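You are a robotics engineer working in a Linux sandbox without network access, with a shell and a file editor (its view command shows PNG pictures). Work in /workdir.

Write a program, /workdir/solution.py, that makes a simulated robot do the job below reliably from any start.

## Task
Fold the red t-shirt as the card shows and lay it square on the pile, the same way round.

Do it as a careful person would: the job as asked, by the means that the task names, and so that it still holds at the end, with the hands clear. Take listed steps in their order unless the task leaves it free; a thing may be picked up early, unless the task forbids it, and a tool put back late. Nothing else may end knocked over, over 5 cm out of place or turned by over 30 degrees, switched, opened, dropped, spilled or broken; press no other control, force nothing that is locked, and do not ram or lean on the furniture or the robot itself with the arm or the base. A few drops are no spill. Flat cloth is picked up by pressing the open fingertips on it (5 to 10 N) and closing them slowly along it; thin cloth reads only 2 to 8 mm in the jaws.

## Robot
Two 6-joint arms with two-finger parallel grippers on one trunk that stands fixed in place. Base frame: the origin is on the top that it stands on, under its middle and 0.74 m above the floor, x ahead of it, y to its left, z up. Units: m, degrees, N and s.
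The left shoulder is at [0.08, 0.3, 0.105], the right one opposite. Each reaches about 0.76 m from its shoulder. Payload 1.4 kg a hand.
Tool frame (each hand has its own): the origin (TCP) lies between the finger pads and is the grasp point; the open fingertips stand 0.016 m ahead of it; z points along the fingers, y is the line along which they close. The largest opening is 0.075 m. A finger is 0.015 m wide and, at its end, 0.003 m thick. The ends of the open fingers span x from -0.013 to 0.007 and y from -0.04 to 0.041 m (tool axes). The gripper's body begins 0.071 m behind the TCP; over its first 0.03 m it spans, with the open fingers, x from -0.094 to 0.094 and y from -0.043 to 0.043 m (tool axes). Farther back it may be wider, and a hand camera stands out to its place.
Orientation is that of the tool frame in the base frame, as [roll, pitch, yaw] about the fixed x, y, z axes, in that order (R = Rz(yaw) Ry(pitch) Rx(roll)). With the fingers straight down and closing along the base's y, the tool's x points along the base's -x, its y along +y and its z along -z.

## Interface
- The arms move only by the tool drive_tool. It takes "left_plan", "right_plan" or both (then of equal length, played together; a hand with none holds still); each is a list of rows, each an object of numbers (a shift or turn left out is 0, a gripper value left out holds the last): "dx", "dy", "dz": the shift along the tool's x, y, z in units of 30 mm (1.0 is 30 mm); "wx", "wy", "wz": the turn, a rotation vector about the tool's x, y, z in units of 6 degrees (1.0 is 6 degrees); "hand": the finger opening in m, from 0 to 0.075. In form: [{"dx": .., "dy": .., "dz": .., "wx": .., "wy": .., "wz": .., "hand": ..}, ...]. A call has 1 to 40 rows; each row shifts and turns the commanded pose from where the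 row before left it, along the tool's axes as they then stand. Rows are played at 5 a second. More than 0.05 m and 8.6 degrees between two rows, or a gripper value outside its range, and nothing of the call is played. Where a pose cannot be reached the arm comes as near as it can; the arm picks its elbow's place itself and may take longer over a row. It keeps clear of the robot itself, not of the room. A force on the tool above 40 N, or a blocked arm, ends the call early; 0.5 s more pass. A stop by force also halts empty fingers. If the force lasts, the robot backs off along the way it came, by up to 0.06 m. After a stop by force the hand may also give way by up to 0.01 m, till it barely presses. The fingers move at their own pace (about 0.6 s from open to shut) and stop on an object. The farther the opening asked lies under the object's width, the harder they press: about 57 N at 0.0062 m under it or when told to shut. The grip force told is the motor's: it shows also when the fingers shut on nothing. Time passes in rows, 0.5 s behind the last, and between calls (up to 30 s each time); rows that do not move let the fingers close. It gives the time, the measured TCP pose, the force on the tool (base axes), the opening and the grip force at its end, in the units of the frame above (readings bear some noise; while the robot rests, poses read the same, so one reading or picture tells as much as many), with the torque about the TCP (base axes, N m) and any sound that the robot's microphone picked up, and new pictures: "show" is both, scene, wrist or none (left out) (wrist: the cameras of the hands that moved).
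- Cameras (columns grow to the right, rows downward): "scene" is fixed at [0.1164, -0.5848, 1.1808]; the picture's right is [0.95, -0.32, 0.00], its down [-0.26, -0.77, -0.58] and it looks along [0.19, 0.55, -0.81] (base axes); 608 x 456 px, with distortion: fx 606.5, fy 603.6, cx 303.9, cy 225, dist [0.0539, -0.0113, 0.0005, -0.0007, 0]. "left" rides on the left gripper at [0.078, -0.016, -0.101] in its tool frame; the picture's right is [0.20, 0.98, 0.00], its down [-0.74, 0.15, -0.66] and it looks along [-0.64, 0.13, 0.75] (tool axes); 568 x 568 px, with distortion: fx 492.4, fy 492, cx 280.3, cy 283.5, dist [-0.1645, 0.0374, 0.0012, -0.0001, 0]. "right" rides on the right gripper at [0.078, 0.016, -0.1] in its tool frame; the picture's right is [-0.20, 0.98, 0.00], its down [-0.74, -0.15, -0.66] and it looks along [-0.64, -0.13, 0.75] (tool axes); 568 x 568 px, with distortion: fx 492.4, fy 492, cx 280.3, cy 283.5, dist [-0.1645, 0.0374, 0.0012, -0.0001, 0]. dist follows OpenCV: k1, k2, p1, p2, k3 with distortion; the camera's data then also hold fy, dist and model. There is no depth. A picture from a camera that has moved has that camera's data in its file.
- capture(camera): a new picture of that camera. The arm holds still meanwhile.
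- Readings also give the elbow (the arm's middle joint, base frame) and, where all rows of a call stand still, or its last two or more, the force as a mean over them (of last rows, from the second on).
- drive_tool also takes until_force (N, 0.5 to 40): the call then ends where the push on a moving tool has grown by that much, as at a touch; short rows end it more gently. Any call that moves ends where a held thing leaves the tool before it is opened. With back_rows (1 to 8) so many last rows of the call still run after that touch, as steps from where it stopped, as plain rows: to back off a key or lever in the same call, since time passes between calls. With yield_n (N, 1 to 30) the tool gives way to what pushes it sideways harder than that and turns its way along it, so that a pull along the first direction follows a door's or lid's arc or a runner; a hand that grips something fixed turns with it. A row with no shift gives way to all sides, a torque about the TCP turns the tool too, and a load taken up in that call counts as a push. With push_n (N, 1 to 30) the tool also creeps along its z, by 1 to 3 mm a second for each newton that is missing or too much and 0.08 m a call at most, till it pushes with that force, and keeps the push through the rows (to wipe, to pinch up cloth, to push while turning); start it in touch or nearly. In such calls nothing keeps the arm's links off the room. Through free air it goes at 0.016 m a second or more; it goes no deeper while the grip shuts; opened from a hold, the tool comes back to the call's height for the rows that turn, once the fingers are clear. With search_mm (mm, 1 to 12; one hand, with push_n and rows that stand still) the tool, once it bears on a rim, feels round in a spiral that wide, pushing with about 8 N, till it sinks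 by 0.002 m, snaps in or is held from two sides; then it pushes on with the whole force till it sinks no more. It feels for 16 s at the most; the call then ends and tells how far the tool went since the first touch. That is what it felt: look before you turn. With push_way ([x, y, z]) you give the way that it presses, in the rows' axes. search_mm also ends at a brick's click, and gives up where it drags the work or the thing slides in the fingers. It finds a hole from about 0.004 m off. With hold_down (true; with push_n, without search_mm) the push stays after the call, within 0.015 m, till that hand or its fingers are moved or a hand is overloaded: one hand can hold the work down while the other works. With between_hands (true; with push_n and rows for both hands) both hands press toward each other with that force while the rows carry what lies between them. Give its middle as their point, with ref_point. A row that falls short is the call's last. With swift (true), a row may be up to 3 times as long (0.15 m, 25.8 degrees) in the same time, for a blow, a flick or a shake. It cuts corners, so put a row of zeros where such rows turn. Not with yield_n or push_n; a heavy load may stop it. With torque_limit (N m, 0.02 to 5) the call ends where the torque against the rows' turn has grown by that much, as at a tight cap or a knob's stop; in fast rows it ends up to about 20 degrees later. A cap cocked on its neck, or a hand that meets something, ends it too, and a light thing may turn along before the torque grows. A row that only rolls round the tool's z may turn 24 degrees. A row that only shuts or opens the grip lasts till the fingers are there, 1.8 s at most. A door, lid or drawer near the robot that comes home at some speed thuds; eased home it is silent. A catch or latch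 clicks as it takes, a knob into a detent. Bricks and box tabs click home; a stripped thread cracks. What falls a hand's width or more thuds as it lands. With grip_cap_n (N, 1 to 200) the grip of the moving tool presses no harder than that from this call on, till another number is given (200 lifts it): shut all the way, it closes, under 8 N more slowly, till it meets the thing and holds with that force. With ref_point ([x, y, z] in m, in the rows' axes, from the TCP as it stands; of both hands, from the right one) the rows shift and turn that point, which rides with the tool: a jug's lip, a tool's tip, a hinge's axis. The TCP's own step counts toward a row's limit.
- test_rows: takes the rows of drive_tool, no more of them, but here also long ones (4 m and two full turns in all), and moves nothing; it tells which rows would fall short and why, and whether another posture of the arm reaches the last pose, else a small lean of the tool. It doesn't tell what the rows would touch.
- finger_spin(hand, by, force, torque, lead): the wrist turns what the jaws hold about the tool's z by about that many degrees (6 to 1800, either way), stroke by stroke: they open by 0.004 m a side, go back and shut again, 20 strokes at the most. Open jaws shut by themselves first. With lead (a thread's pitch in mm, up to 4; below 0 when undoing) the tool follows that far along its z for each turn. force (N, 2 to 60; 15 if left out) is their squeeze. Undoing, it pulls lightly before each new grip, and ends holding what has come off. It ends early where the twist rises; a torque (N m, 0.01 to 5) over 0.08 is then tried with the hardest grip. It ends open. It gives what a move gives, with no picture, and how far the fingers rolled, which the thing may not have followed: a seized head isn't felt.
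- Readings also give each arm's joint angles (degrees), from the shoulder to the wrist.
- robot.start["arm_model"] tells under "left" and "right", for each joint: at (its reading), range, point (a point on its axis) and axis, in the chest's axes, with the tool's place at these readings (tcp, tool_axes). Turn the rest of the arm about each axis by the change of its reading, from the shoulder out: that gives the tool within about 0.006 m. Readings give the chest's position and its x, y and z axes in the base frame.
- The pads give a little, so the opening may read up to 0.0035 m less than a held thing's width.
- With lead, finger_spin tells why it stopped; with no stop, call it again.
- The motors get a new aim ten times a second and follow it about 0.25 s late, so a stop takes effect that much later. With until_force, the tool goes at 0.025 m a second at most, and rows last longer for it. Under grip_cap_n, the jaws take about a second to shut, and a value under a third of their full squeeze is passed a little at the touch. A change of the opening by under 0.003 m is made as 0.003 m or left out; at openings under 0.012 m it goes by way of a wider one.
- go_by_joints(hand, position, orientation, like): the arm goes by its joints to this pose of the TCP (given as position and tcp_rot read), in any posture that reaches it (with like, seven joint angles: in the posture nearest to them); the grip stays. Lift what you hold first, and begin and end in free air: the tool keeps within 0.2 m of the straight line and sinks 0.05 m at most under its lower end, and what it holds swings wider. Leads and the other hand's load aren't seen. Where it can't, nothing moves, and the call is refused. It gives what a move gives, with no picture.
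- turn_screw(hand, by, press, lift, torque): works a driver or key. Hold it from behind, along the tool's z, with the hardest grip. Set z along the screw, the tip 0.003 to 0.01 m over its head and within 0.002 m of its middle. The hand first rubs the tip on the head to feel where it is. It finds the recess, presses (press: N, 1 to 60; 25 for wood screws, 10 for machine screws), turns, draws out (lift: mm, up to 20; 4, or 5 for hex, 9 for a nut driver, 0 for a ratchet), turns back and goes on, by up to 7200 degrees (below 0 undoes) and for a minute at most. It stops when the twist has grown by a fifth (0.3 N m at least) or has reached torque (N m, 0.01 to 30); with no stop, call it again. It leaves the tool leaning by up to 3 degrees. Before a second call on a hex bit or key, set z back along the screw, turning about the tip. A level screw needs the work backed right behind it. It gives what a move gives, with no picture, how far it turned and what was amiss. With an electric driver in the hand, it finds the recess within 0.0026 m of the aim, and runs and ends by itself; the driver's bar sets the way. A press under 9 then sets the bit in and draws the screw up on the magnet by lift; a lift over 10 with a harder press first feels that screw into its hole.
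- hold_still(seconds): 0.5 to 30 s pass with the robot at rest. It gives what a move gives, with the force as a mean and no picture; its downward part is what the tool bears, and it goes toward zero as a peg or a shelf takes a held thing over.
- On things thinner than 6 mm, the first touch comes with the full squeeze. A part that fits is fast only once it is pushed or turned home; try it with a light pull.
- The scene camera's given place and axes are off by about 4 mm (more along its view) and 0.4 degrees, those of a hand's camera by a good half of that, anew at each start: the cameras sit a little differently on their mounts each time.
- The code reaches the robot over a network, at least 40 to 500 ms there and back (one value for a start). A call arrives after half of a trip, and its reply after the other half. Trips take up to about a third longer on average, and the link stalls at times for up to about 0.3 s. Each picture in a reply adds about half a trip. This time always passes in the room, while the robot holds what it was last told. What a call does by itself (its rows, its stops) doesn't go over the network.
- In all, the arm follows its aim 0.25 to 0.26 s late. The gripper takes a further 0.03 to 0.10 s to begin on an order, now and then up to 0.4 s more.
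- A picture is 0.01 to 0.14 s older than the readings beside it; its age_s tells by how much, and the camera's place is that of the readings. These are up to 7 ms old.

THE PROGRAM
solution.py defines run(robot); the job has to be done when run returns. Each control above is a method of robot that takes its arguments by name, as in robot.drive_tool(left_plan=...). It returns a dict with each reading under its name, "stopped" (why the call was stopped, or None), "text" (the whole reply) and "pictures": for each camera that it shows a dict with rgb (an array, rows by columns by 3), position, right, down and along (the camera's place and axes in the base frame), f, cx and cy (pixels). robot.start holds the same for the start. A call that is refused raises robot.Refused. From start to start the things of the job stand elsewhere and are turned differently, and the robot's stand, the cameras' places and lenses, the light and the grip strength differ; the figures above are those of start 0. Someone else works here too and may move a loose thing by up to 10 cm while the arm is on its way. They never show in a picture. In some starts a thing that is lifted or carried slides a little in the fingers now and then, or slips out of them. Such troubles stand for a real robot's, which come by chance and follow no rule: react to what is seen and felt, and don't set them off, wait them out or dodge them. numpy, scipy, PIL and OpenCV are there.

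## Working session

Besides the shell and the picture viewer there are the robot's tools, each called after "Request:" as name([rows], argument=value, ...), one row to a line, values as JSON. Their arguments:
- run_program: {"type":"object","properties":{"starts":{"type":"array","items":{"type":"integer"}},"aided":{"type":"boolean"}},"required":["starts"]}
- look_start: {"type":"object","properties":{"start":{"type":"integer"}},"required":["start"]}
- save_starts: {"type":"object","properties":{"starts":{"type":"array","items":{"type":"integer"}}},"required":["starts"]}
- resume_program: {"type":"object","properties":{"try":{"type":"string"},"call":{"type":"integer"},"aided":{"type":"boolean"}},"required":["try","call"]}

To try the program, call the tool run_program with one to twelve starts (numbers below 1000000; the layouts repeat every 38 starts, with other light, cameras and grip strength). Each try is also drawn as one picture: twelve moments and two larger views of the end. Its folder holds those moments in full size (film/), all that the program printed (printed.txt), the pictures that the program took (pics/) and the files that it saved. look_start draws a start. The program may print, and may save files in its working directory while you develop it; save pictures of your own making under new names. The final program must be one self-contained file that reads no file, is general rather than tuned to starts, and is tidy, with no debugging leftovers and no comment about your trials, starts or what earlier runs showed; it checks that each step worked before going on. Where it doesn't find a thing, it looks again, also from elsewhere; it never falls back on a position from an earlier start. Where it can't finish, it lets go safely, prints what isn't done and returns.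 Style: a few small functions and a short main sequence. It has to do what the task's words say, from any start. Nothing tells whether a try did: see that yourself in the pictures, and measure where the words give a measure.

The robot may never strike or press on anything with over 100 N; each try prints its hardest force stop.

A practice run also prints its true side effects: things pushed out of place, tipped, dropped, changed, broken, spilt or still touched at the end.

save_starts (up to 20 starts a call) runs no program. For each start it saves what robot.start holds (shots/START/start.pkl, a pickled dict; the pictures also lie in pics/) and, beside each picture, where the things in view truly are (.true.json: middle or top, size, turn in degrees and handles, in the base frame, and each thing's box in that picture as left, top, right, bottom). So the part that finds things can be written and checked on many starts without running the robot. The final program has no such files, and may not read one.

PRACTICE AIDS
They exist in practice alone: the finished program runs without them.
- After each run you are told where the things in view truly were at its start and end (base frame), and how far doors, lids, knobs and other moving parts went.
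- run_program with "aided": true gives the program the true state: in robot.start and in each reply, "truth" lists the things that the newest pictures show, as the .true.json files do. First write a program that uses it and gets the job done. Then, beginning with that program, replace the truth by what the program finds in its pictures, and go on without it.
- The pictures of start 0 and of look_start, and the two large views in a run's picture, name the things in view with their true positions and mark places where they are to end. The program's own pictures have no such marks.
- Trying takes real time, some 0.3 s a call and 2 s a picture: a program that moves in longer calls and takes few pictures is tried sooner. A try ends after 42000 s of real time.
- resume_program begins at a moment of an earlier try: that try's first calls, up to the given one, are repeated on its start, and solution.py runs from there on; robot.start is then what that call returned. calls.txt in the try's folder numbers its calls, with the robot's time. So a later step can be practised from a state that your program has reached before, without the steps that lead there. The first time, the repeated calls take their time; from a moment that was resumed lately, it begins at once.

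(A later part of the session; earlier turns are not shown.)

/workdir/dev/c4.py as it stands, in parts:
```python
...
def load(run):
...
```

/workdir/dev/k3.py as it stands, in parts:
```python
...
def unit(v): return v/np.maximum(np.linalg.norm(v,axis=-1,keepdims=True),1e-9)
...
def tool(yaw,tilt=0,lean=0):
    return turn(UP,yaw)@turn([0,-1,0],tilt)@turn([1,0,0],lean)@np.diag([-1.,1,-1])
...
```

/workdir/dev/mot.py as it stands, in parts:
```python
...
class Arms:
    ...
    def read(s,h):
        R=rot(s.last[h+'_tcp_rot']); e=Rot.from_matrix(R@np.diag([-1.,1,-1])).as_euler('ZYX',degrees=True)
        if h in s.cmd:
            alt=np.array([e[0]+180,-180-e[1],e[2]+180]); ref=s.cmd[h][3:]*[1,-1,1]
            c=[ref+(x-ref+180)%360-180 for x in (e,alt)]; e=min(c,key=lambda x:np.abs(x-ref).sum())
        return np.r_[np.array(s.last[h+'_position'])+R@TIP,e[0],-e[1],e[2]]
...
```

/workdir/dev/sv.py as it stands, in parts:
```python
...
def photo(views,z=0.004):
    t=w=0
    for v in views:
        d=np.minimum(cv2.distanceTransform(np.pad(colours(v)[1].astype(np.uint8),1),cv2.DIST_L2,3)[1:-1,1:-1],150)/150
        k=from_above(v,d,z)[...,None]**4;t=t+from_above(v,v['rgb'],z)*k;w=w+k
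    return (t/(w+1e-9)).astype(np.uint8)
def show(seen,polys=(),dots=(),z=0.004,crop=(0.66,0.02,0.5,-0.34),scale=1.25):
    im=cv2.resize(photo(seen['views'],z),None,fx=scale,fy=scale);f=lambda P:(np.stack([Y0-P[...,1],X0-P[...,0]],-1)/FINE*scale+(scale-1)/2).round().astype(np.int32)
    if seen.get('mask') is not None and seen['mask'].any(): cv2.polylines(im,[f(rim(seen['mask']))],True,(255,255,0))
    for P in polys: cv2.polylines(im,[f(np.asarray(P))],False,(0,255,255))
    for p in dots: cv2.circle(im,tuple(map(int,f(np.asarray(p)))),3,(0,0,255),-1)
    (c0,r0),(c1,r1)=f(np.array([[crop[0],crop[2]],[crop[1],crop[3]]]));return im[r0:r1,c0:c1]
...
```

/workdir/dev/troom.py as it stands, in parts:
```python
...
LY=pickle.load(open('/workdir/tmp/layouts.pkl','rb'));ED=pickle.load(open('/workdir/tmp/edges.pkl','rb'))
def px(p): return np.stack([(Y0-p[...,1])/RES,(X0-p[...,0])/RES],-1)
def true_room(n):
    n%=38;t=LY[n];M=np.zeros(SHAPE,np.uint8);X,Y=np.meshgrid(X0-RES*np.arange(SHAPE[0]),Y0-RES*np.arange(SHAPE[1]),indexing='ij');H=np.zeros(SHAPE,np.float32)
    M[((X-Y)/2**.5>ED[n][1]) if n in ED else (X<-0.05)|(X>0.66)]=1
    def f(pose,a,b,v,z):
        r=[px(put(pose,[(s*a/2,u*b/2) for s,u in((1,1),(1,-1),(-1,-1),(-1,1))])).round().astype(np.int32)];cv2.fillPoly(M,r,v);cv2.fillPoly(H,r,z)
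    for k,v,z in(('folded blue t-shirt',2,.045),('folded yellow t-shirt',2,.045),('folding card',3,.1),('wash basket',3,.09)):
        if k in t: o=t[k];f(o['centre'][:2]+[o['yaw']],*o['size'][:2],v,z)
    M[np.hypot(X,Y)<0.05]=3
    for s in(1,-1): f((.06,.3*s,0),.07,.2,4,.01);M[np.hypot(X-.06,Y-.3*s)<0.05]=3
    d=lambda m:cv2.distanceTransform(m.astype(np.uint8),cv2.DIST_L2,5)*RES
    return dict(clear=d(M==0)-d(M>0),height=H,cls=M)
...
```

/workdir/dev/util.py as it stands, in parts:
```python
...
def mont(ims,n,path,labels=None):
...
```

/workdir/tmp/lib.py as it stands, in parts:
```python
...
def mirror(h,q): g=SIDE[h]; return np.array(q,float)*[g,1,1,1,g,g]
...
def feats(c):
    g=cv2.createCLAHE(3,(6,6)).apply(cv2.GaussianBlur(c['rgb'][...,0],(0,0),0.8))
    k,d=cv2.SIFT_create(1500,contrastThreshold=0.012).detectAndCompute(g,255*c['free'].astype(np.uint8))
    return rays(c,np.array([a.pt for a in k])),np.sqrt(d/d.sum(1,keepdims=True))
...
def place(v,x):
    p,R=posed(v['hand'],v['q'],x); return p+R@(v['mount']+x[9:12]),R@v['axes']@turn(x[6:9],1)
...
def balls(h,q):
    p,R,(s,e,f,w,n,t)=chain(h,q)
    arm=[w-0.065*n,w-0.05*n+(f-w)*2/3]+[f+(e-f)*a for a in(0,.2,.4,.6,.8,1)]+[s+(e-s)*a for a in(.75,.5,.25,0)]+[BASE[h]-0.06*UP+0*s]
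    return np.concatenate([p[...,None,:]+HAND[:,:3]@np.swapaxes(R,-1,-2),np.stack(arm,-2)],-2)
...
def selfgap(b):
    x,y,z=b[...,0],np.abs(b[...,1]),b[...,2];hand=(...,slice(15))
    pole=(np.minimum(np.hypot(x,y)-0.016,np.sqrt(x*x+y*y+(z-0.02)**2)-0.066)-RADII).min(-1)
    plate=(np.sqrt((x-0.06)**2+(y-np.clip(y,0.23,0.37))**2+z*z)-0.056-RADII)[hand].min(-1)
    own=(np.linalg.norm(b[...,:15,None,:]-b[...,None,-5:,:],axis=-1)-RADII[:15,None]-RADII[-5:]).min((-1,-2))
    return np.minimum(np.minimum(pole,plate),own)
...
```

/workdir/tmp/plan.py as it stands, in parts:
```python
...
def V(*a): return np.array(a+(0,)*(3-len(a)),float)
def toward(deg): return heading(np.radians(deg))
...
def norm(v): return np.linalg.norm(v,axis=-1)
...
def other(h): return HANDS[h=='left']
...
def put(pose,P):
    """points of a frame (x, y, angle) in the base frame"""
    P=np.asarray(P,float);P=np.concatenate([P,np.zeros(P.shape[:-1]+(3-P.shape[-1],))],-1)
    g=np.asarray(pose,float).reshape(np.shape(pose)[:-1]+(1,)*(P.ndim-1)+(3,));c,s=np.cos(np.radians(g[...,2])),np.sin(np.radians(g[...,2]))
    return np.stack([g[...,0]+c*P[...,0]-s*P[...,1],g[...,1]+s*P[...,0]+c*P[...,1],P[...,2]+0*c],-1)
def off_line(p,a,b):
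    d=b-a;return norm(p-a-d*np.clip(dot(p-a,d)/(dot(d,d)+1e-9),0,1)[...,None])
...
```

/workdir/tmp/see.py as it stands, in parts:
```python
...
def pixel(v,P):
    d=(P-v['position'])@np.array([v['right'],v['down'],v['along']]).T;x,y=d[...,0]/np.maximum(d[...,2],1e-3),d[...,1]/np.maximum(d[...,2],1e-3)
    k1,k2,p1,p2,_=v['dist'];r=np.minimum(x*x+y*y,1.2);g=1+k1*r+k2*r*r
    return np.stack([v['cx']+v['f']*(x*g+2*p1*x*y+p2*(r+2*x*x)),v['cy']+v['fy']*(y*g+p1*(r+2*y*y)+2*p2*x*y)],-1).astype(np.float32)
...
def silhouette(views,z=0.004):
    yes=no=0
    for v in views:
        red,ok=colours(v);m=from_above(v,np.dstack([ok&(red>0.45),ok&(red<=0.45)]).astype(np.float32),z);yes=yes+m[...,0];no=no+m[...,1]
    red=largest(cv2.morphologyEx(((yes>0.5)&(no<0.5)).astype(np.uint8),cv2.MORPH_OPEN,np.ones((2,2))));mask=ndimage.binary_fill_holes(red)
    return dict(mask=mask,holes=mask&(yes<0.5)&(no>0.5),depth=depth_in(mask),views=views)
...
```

View /workdir/tmp/t.png

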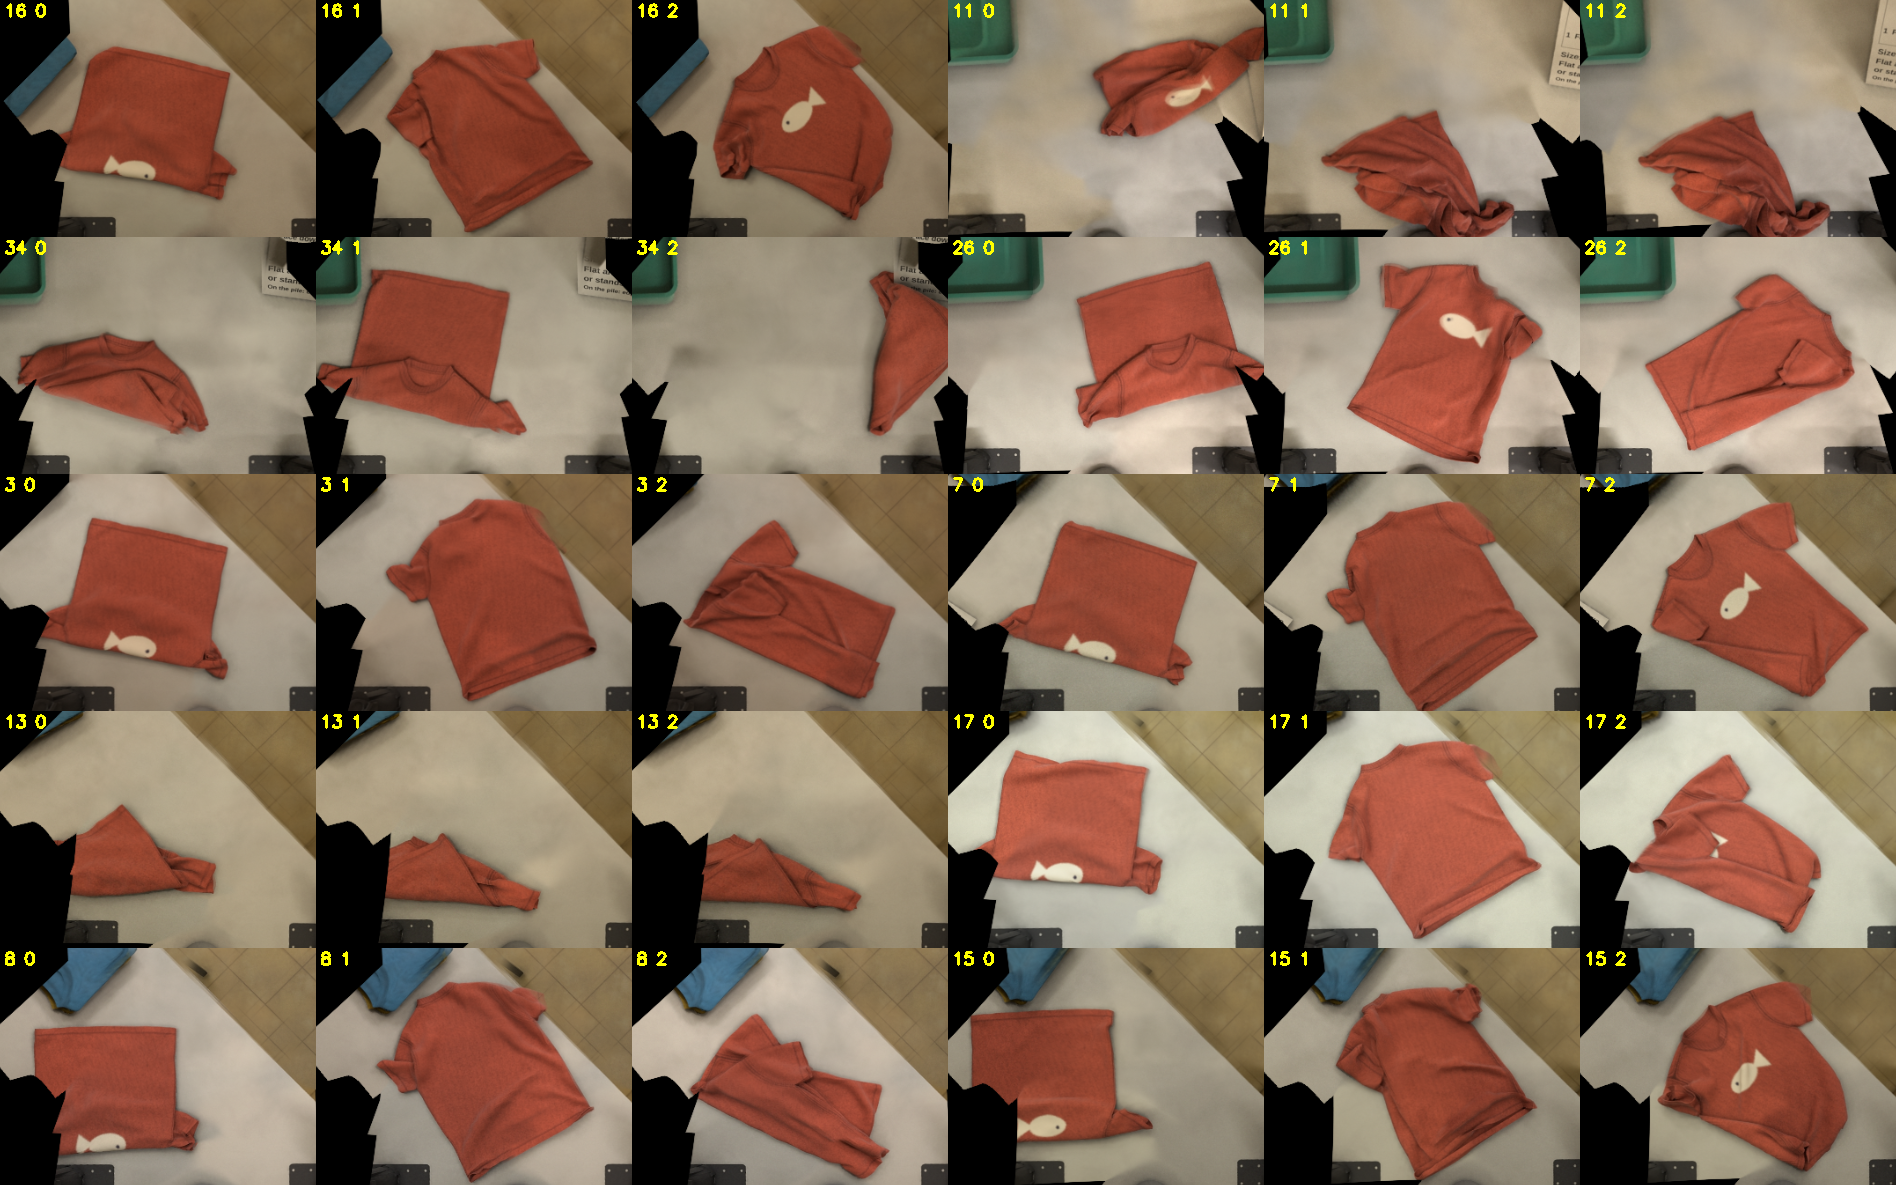

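```bash
cd /workdir/dev; cat > rp.py <<'E'
from see import *
import troom,sv
from util import mont
def calviews(run):
    L=pickle.load(open(f'/workdir/runs/{run}/log.pkl','rb'));st=L[-1][2];V=[]
    for l in L:
        if l[0]=='cal':
            for h,c in l[1]['pictures'].items():
                if h in HANDS:
                    v={**c,'free':st['free'][h]};p,A=place(v,st['x'][h]);V.append({**v,'position':p,'right':A[:,0],'down':A[:,1],'along':A[:,2]})
    return V
def cloud(V):
    F=[feats(v) for v in V];D=[unit(f[0]@np.array([v['right'],v['down'],v['along']])) for f,v in zip(F,V)];out=[]
    for i in range(len(V)):
        for j in range(i):
            S=F[i][1]@F[j][1].T;k=S.argmax(1);two=np.partition(S,-2,1)[:,-2:];ok=((1-two[:,1])<0.6*(1-two[:,0]))&(S.argmax(0)[k]==np.arange(len(k)))
            a,b=D[i][ok],D[j][k[ok]];t=V[j]['position']-V[i]['position'];n=np.cross(a,b);nn=dot(n,n)+1e-12
            s,u=dot(np.cross(t,b),n)/nn,dot(np.cross(t,a),n)/nn
            good=(np.abs(n@t)/np.sqrt(nn)<0.004*s)&(nn>0.08**2)&(s>0.1)&(u>0.1)
            out.append(V[i]['position']+a[good]*s[good,None])
    return np.concatenate(out)
if __name__=='__main__':
    ims=[];lab=[]
    for n in (16,11,34,26,3,7,13,8):
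        V_=calviews(f'014_start{n}');pickle.dump(V_,open(f'/workdir/tmp/cal{n}.pkl','wb'));t=time.time();P=cloud(V_);room=troom.true_room(n)
        ph=cv2.resize(sv.photo(V_,0),(680,380),interpolation=cv2.INTER_AREA)
        for c in cv2.findContours((cv2.resize(room['cls'],(680,400),interpolation=0)>0).astype(np.uint8),cv2.RETR_LIST,cv2.CHAIN_APPROX_NONE)[0]: cv2.polylines(ph,[c],True,(255,255,0))
        for p in P[P[:,2]>0.03]:
            cv2.circle(ph,tuple((troom.px(p)*2).round().astype(int).tolist()),1,(0,0,255) if p[2]<.08 else (0,255,0) if p[2]<.18 else (255,0,255),-1)
        print(n,len(P),(P[:,2]>.03).sum(),(P[:,2]<-.5).sum(),round(time.time()-t,1));ims.append(ph[:,20:660]);lab.append(n)
    mont(ims,3,'/workdir/tmp/t.png',lab)
E
python3 rp.py
```

```text
16 5164 3989 451 4.8
11 3882 3374 0 5.1
34 3959 3577 0 4.8
26 4930 4146 1 4.9
3 6710 5333 637 4.7
7 5099 4020 365 4.9
13 4346 3368 423 5.4
8 6974 5687 451 4.8
```

View /workdir/tmp/t.png

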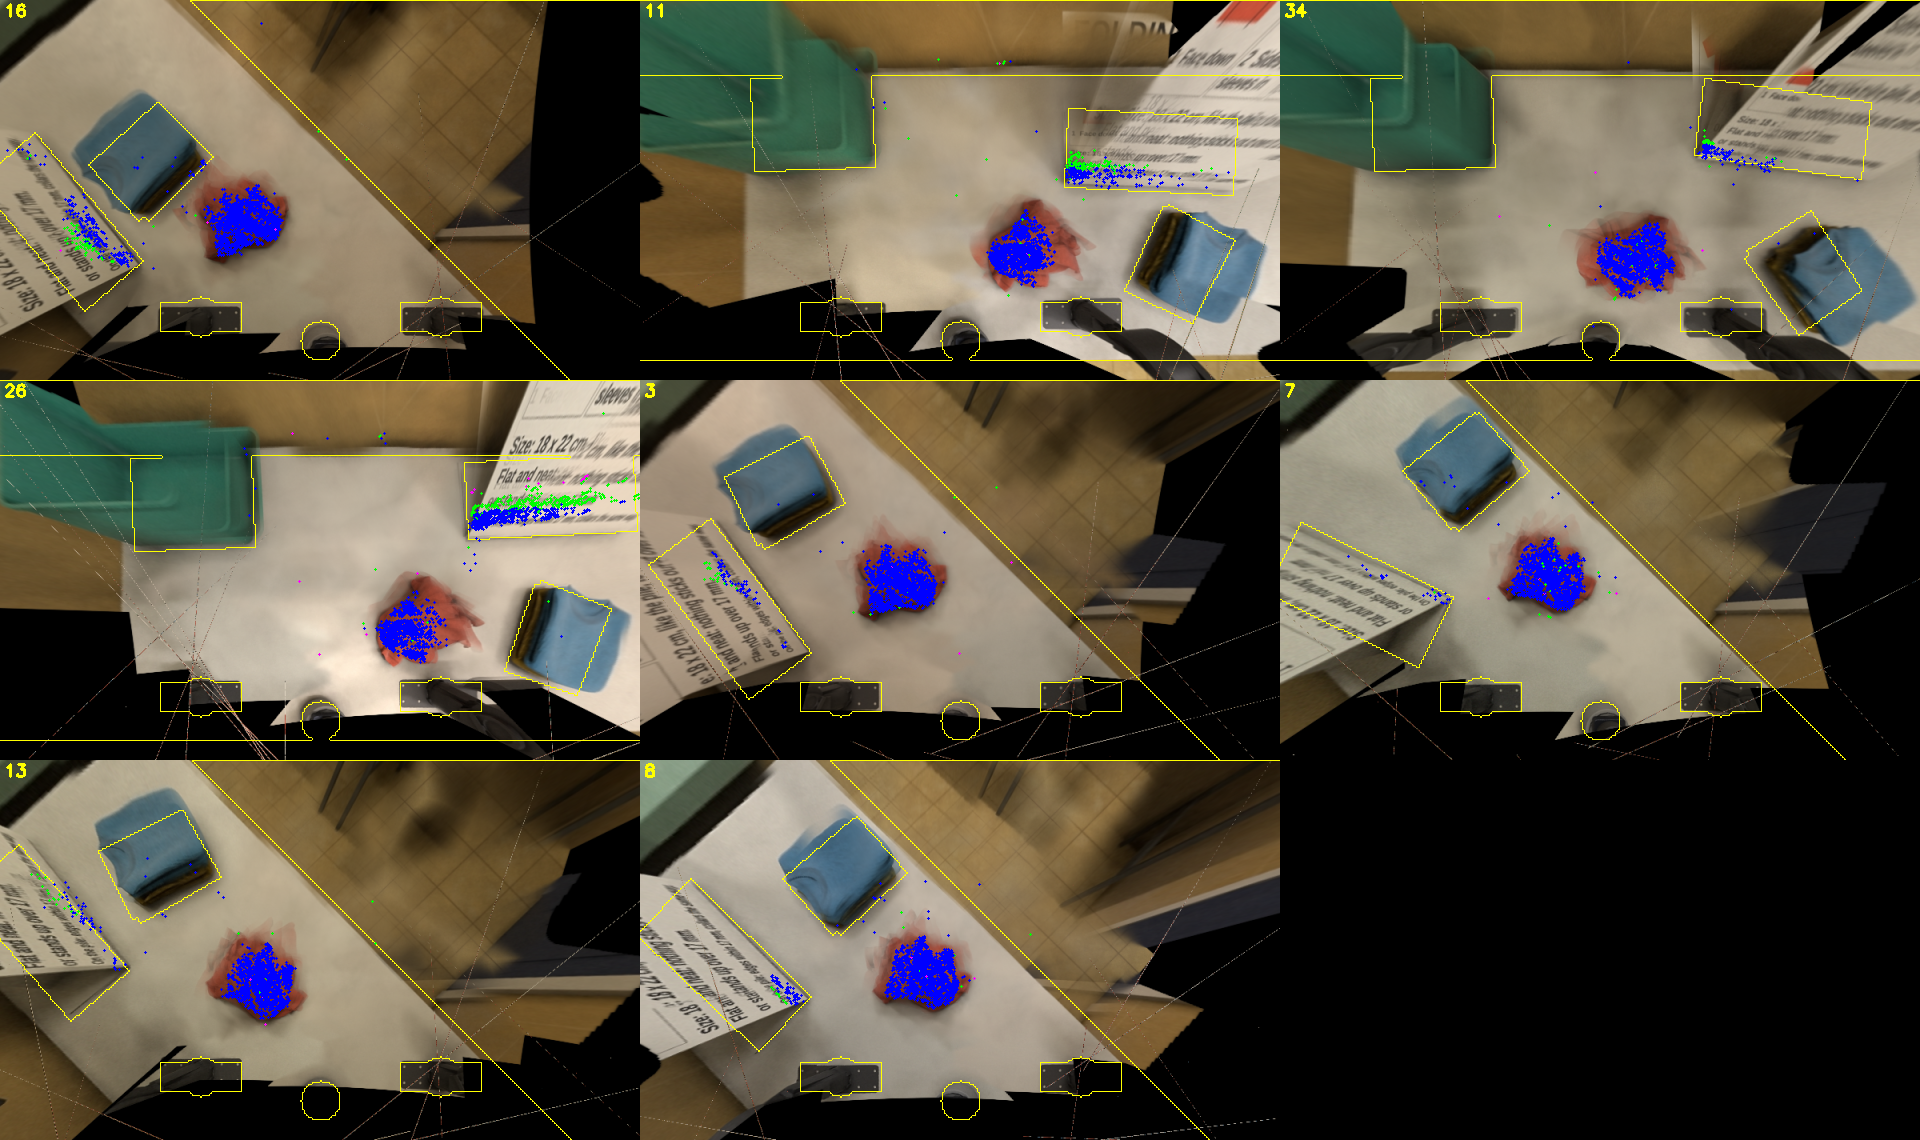

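```bash
cd /workdir/dev; cat > d1.py <<'E'
from see import *
import troom
from util import mont
V0=pickle.load(open('/workdir/tmp/cal16.pkl','rb'));cam={h:[v for v in V0 if v['hand']==h][0] for h in HANDS}
def view(h,q):
    v={**cam[h],'q':q};p,A=place(v,np.zeros(15));return {**v,'position':p,'right':A[:,0],'down':A[:,1],'along':A[:,2]}
OB={h:balls(h,PARK[h]) for h in HANDS}
def vis(v,P):
    uv=pixel(v,P[None])[0];d=(P-v['position'])@v['along'];ok=(uv>8).all(1)&(uv<560).all(1)&(d>0.1)
    u=np.clip(uv,0,567).astype(int);ok&=v['free'][u[:,1],u[:,0]]
    for b,r in list(zip(OB[other(v['hand'])],RADII))+list(zip(balls(v['hand'],v['q'])[15:],RADII[15:])): ok&=off_line(b,v['position'],P)>r
    return ok
def card(n):
    o=troom.LY[n]['folding card'];g=np.r_[o['centre'][:2],o['yaw']];b=np.array(troom.LY[n]['folded blue t-shirt']['centre'])
    s=np.sign(dot(b-o['centre'],toward(g[2]+90)));return put(g,[(x,s*.096*(1-z/.265),z) for x in np.linspace(-.19,.19,5) for z in(.04,.14,.24)])
CP=np.concatenate([card(n)*([1,-1,1] if n in(11,26,34) else 1) for n in range(38)])
C=[]
for p in[(.27,.15,.33),(.36,.22,.33),(.27,.32,.33),(.38,.33,.36),(.3,.05,.3)]:
  for yaw in(20,45,70,95):
    for tilt in(10,22,34):
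        q,m=ik('left',np.array(p),tool(yaw,tilt))
        if m>6 and q[1]>-33 and selfgap(balls('left',q))>.03 and gap(balls('left',q),OB['right'])>.04: v=view('left',q);C.append((p,yaw,tilt,q,vis(v,CP),v))
print(len(C));S=[]
for k in range(5):
    def score(c):
        n=sum(x[4]*1 for x in S+[c]);return np.minimum(n,2).sum()+0.3*np.minimum(n,3).sum()-1e3*any(norm(x[5]['position']-c[5]['position'])<.05 for x in S)
    c=max(C,key=score);S.append(c);n=sum(x[4]*1 for x in S);print(c[:3],c[3].round(0),(n>=2).mean().round(2))
print((n>=2).reshape(38,5,3).mean(0).round(1).T)
G=np.stack(np.meshgrid(np.arange(.8,0,-.01),np.arange(.8,-.8,-.01),[0.],indexing='ij'),-1).reshape(-1,3);ims=[]
sets={'room':[x[5] for x in S],'survey':[view(h,mirror(h,q)) for h in HANDS for q in VIEWS[:3]]}
for k,vs in sets.items():
    n=sum(vis(v,G)*1 for v in vs).reshape(80,160);ims.append(cv2.resize(cv2.applyColorMap((np.minimum(n,4)*60).astype(np.uint8),cv2.COLORMAP_VIRIDIS),None,fx=4,fy=4,interpolation=0))
mont(ims,2,'/workdir/tmp/t.png',list(sets))
E
python3 d1.py
```

```text
0Traceback (most recent call last):
  File "/workdir/dev/d1.py", line 27, in <module>
    c=max(C,key=score);S.append(c);n=sum(x[4]*1 for x in S);print(c[:3],c[3].round(0),(n>=2).mean().round(2))
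ValueError: max() iterable argument is empty
```

View /workdir/tmp/t.png

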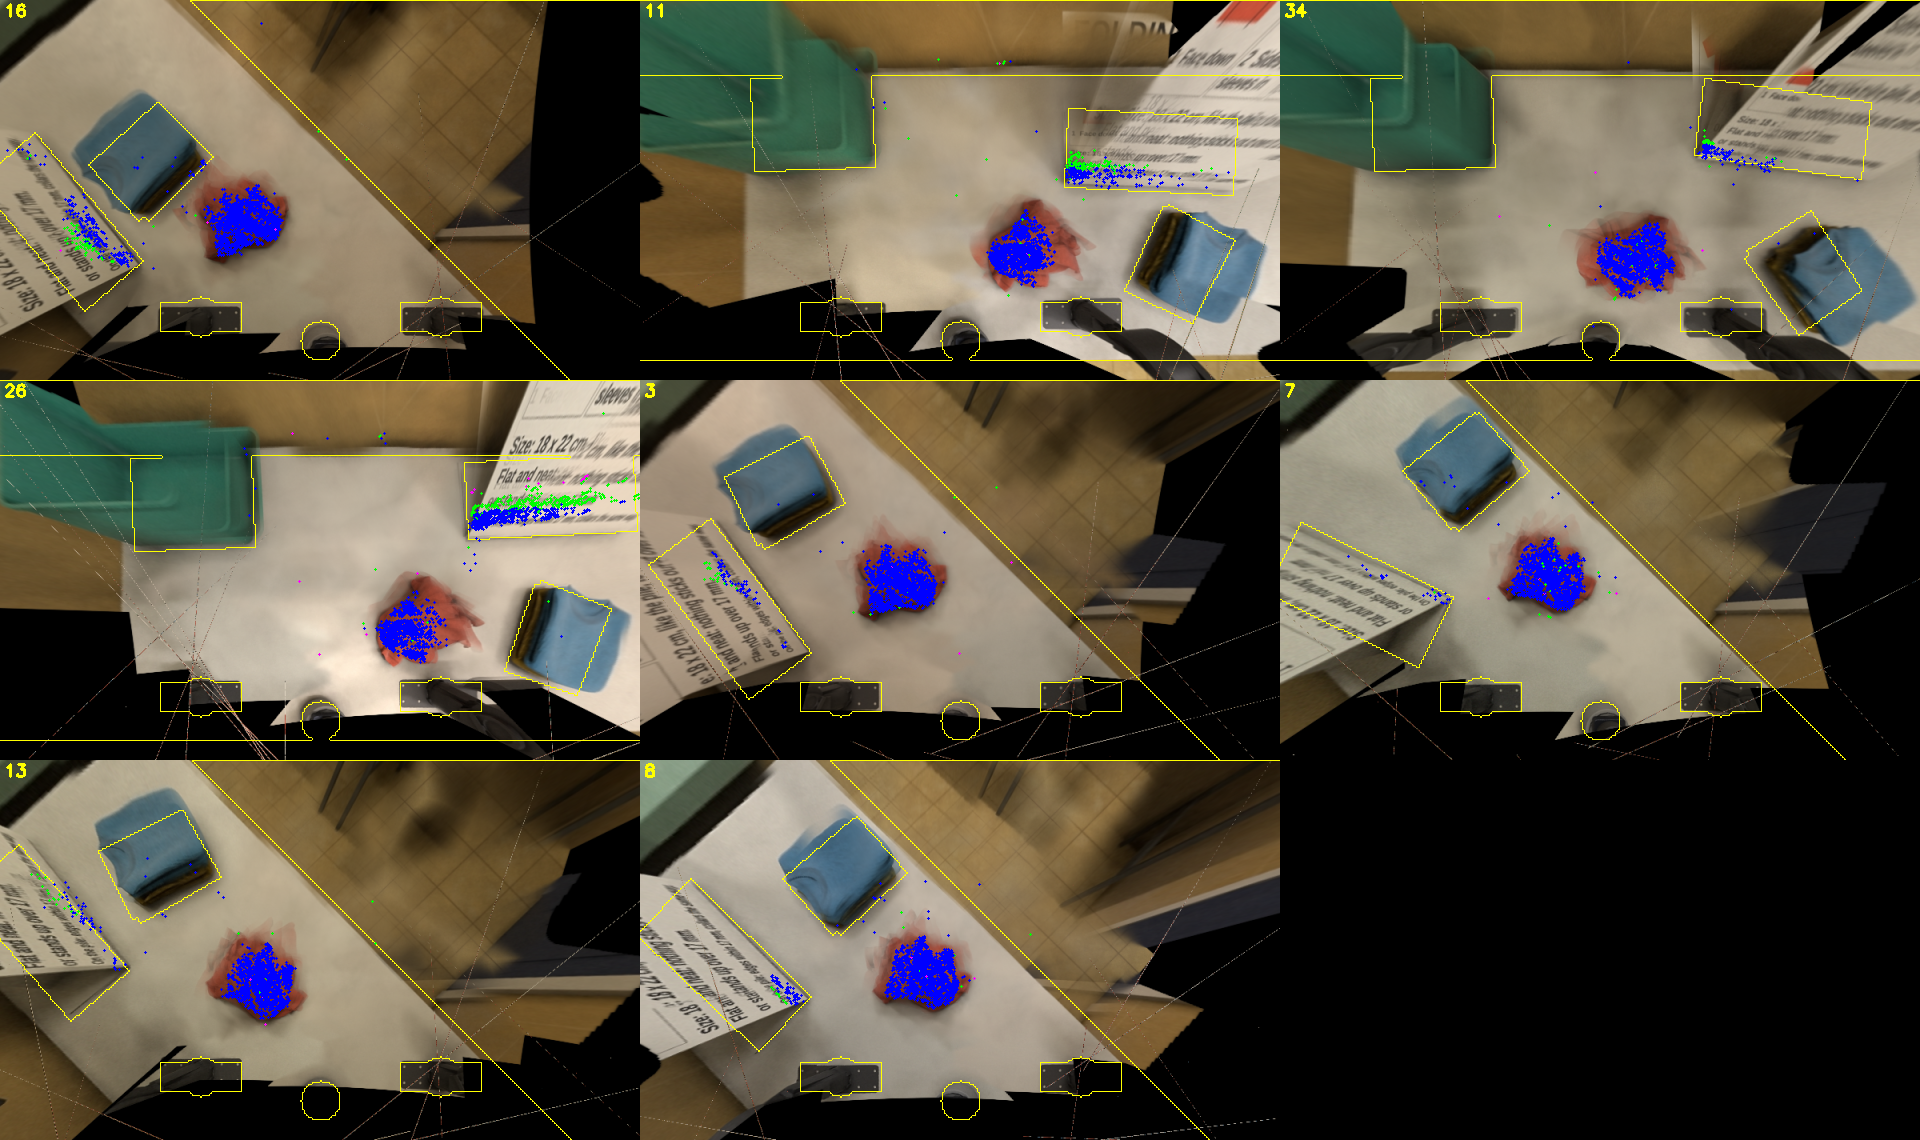

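```bash
cd /workdir/dev; python3 - <<'E'
s=open('d1.py').read()
a=s.index('for p in[(.27');b=s.index('print(len(C))')
s=s[:a]+'''rng=np.random.default_rng(0)
for _ in range(6000):
    q=rng.uniform([-35,-28,55,45,-10,-110],[25,10,105,80,60,110]).round();p,R=fk('left',q);B=balls('left',q)
    if (B[:15,2]-RADII[:15]).min()<.24 or (B[:,1]+RADII)[:15].max()>.47 or selfgap(B)<.03 or ((B[:,1]-B[:,0])/2**.5+RADII).max()>.335: continue
    H=np.concatenate([CP]);d=norm(B[:21,None]-H).min(1)-RADII[:21]
    if d.min()<.06: continue
    v=view('left',q);C.append((p.round(2),R[:,2].round(1),v['position'].round(2),q,vis(v,CP),v))
'''+s[b:]
open('d1.py','w').write(s)
E
python3 d1.py
```

```text
2913
(array([0.31, 0.36, 0.35]), array([ 0.6,  0.4, -0.6]), array([0.28, 0.23, 0.41])) [  6. -26.  81.  78.  22. -87.] 0.0
(array([0.29, 0.33, 0.31]), array([ 0.7,  0.2, -0.7]), array([0.21, 0.23, 0.37])) [ 16. -28.  87.  78.   1. -55.] 0.66
(array([0.33, 0.3 , 0.37]), array([ 0.7,  0.2, -0.7]), array([0.27, 0.2 , 0.45])) [  1. -24.  77.  80.  10. -96.] 0.78
(array([0.37, 0.33, 0.29]), array([ 0.6,  0.4, -0.7]), array([0.35, 0.22, 0.38])) [  -1.  -20.   91.   71.   22. -108.] 0.83
(array([0.31, 0.44, 0.34]), array([ 0.4,  0.6, -0.6]), array([0.32, 0.32, 0.41])) [  20.  -26.   88.   73.   26. -102.] 0.85
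[[0.4 0.9 1.  1.  1. ]
 [0.4 0.9 1.  1.  1. ]
 [0.4 0.6 1.  1.  1. ]]
```

View /workdir/tmp/t.png

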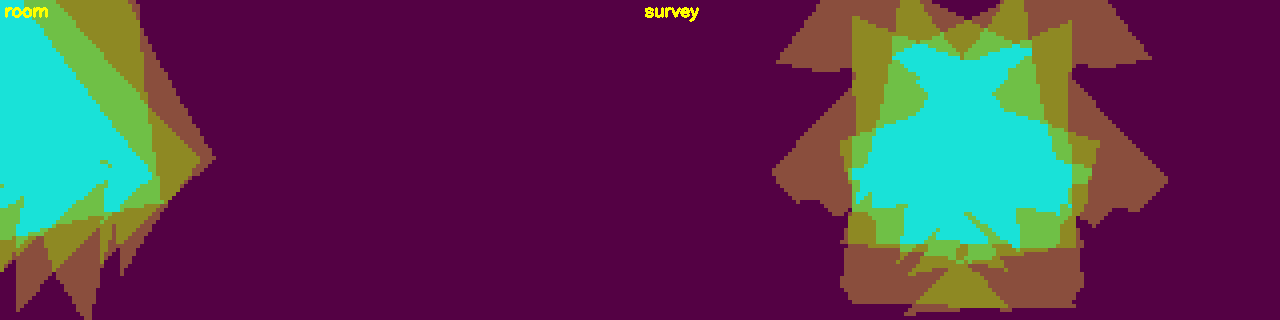

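```bash
cd /workdir/dev; python3 - <<'E'
s=open('d1.py').read()
s=s.replace("rng.uniform([-35,-28,55,45,-10,-110],[25,10,105,80,60,110])","rng.uniform([-50,-30,55,45,-30,-110],[35,20,115,80,60,110])").replace("<.24 or","<.15 or").replace("range(6000)","range(14000)")
s=s.replace("return np.minimum(n,2).sum()+0.3*np.minimum(n,3).sum()","return (W*(np.minimum(n,2)+0.4*np.minimum(n,3))).sum()").replace("C=[]\n","C=[];W=np.tile(np.repeat([3,2,1,.7,.5],3),38)\n").replace("range(5)","range(4)")
s+='''
T=np.array([(x,y,0) for x in np.arange(.14,.42,.02) for y in np.arange(.24,.45,.02)])
def sc(c): d=unit(T-c[5]['position']);return (vis(c[5],T)*(-d[:,2])**2).mean()
for c in sorted(C,key=sc)[-4:]: print(c[:4],round(sc(c),2),vis(c[5],T).mean().round(2))
'''
open('d1.py','w').write(s)
E
python3 d1.py
```

```text
6448
(array([0.31, 0.37, 0.29]), array([ 0.5,  0.4, -0.7]), array([0.3 , 0.26, 0.38])) [ 14. -29.  95.  74.  14. -97.] 0.0
(array([0.31, 0.33, 0.33]), array([ 0.6,  0.3, -0.7]), array([0.27, 0.22, 0.4 ])) [  7. -27.  86.  78.  11. -87.] 0.59
(array([0.32, 0.31, 0.26]), array([ 0.6,  0.6, -0.6]), array([0.27, 0.17, 0.29])) [-25. -27. 103.  77.  51. -99.] 0.82
(array([0.28, 0.43, 0.36]), array([ 0.4,  0.7, -0.6]), array([0.3 , 0.3 , 0.42])) [  14.  -28.   83.   79.   34. -101.] 0.85
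[[0.4 0.9 1.  1.  1. ]
 [0.6 0.9 1.  1.  1. ]
 [0.3 0.9 1.  1.  0.8]]
(array([0.29, 0.22, 0.21]), array([ 0.4, -0.1, -0.9]), array([0.25, 0.14, 0.32]), array([-11., -24., 104.,  78.,   1., -93.])) 0.53 0.75
(array([0.27, 0.19, 0.23]), array([ 0.3, -0.3, -0.9]), array([0.23, 0.15, 0.36]), array([ -7., -29., 107.,  79., -15., -97.])) 0.54 0.74
(array([0.34, 0.25, 0.19]), array([ 0.3, -0.2, -0.9]), array([0.32, 0.19, 0.32]), array([  4., -13., 101.,  76., -10., -90.])) 0.56 0.71
(array([0.32, 0.31, 0.22]), array([ 0.4,  0.5, -0.7]), array([0.29, 0.31, 0.35]), array([-33., -20., 114.,  79.,  42.,  98.])) 0.59 0.64
```

```bash
cd /workdir/dev; cat > d1.py <<'E'
from rp import *
ims=[];lab=[]
for n in (16,11,34,26,3,7,13,8):
    V_=pickle.load(open(f'/workdir/tmp/cal{n}.pkl','rb'));s=silhouette(V_,0.006);t=troom.LY[n]['red t-shirt'];c=t['centre']
    s['views']=[v for k,v in enumerate(V_) if k%12 in(7,10,11)]
    ims.append(show(s,dots=[np.array(p) for p in t['own_corners'][2:]+[t['neck']]],z=0.01,crop=(c[0]+.15,c[0]-.15,c[1]+.15,c[1]-.15),scale=3));lab.append(n)
mont(ims,4,'/workdir/tmp/t.png',lab)
import glob
for f in sorted(glob.glob('/workdir/runs/01[234]_start*/log.pkl')):
    L=pickle.load(open(f,'rb'));T={};o=[]
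    for i,l in enumerate(L):
        for t in l[1].get('truth') or []:
            if t['name']=='red t-shirt' and any(x[0]=='close' for x in L[:i+1]): continue
            c=np.array(t['centre'])
            if t['name'] in T and norm(c-T[t['name']])>.015: o.append((i,l[0],t['name'][:10],round(norm(c-T[t['name']]),3)))
            T[t['name']]=c
    if o: print(f.split('/')[3],o[:5])
E
python3 d1.py
```

```text
Traceback (most recent call last):
  File "/workdir/dev/d1.py", line 6, in <module>
    ims.append(show(s,dots=[np.array(p) for p in t['own_corners'][2:]+[t['neck']]],z=0.01,crop=(c[0]+.15,c[0]-.15,c[1]+.15,c[1]-.15),scale=3));lab.append(n)
               ^^^^
NameError: name 'show' is not defined
```

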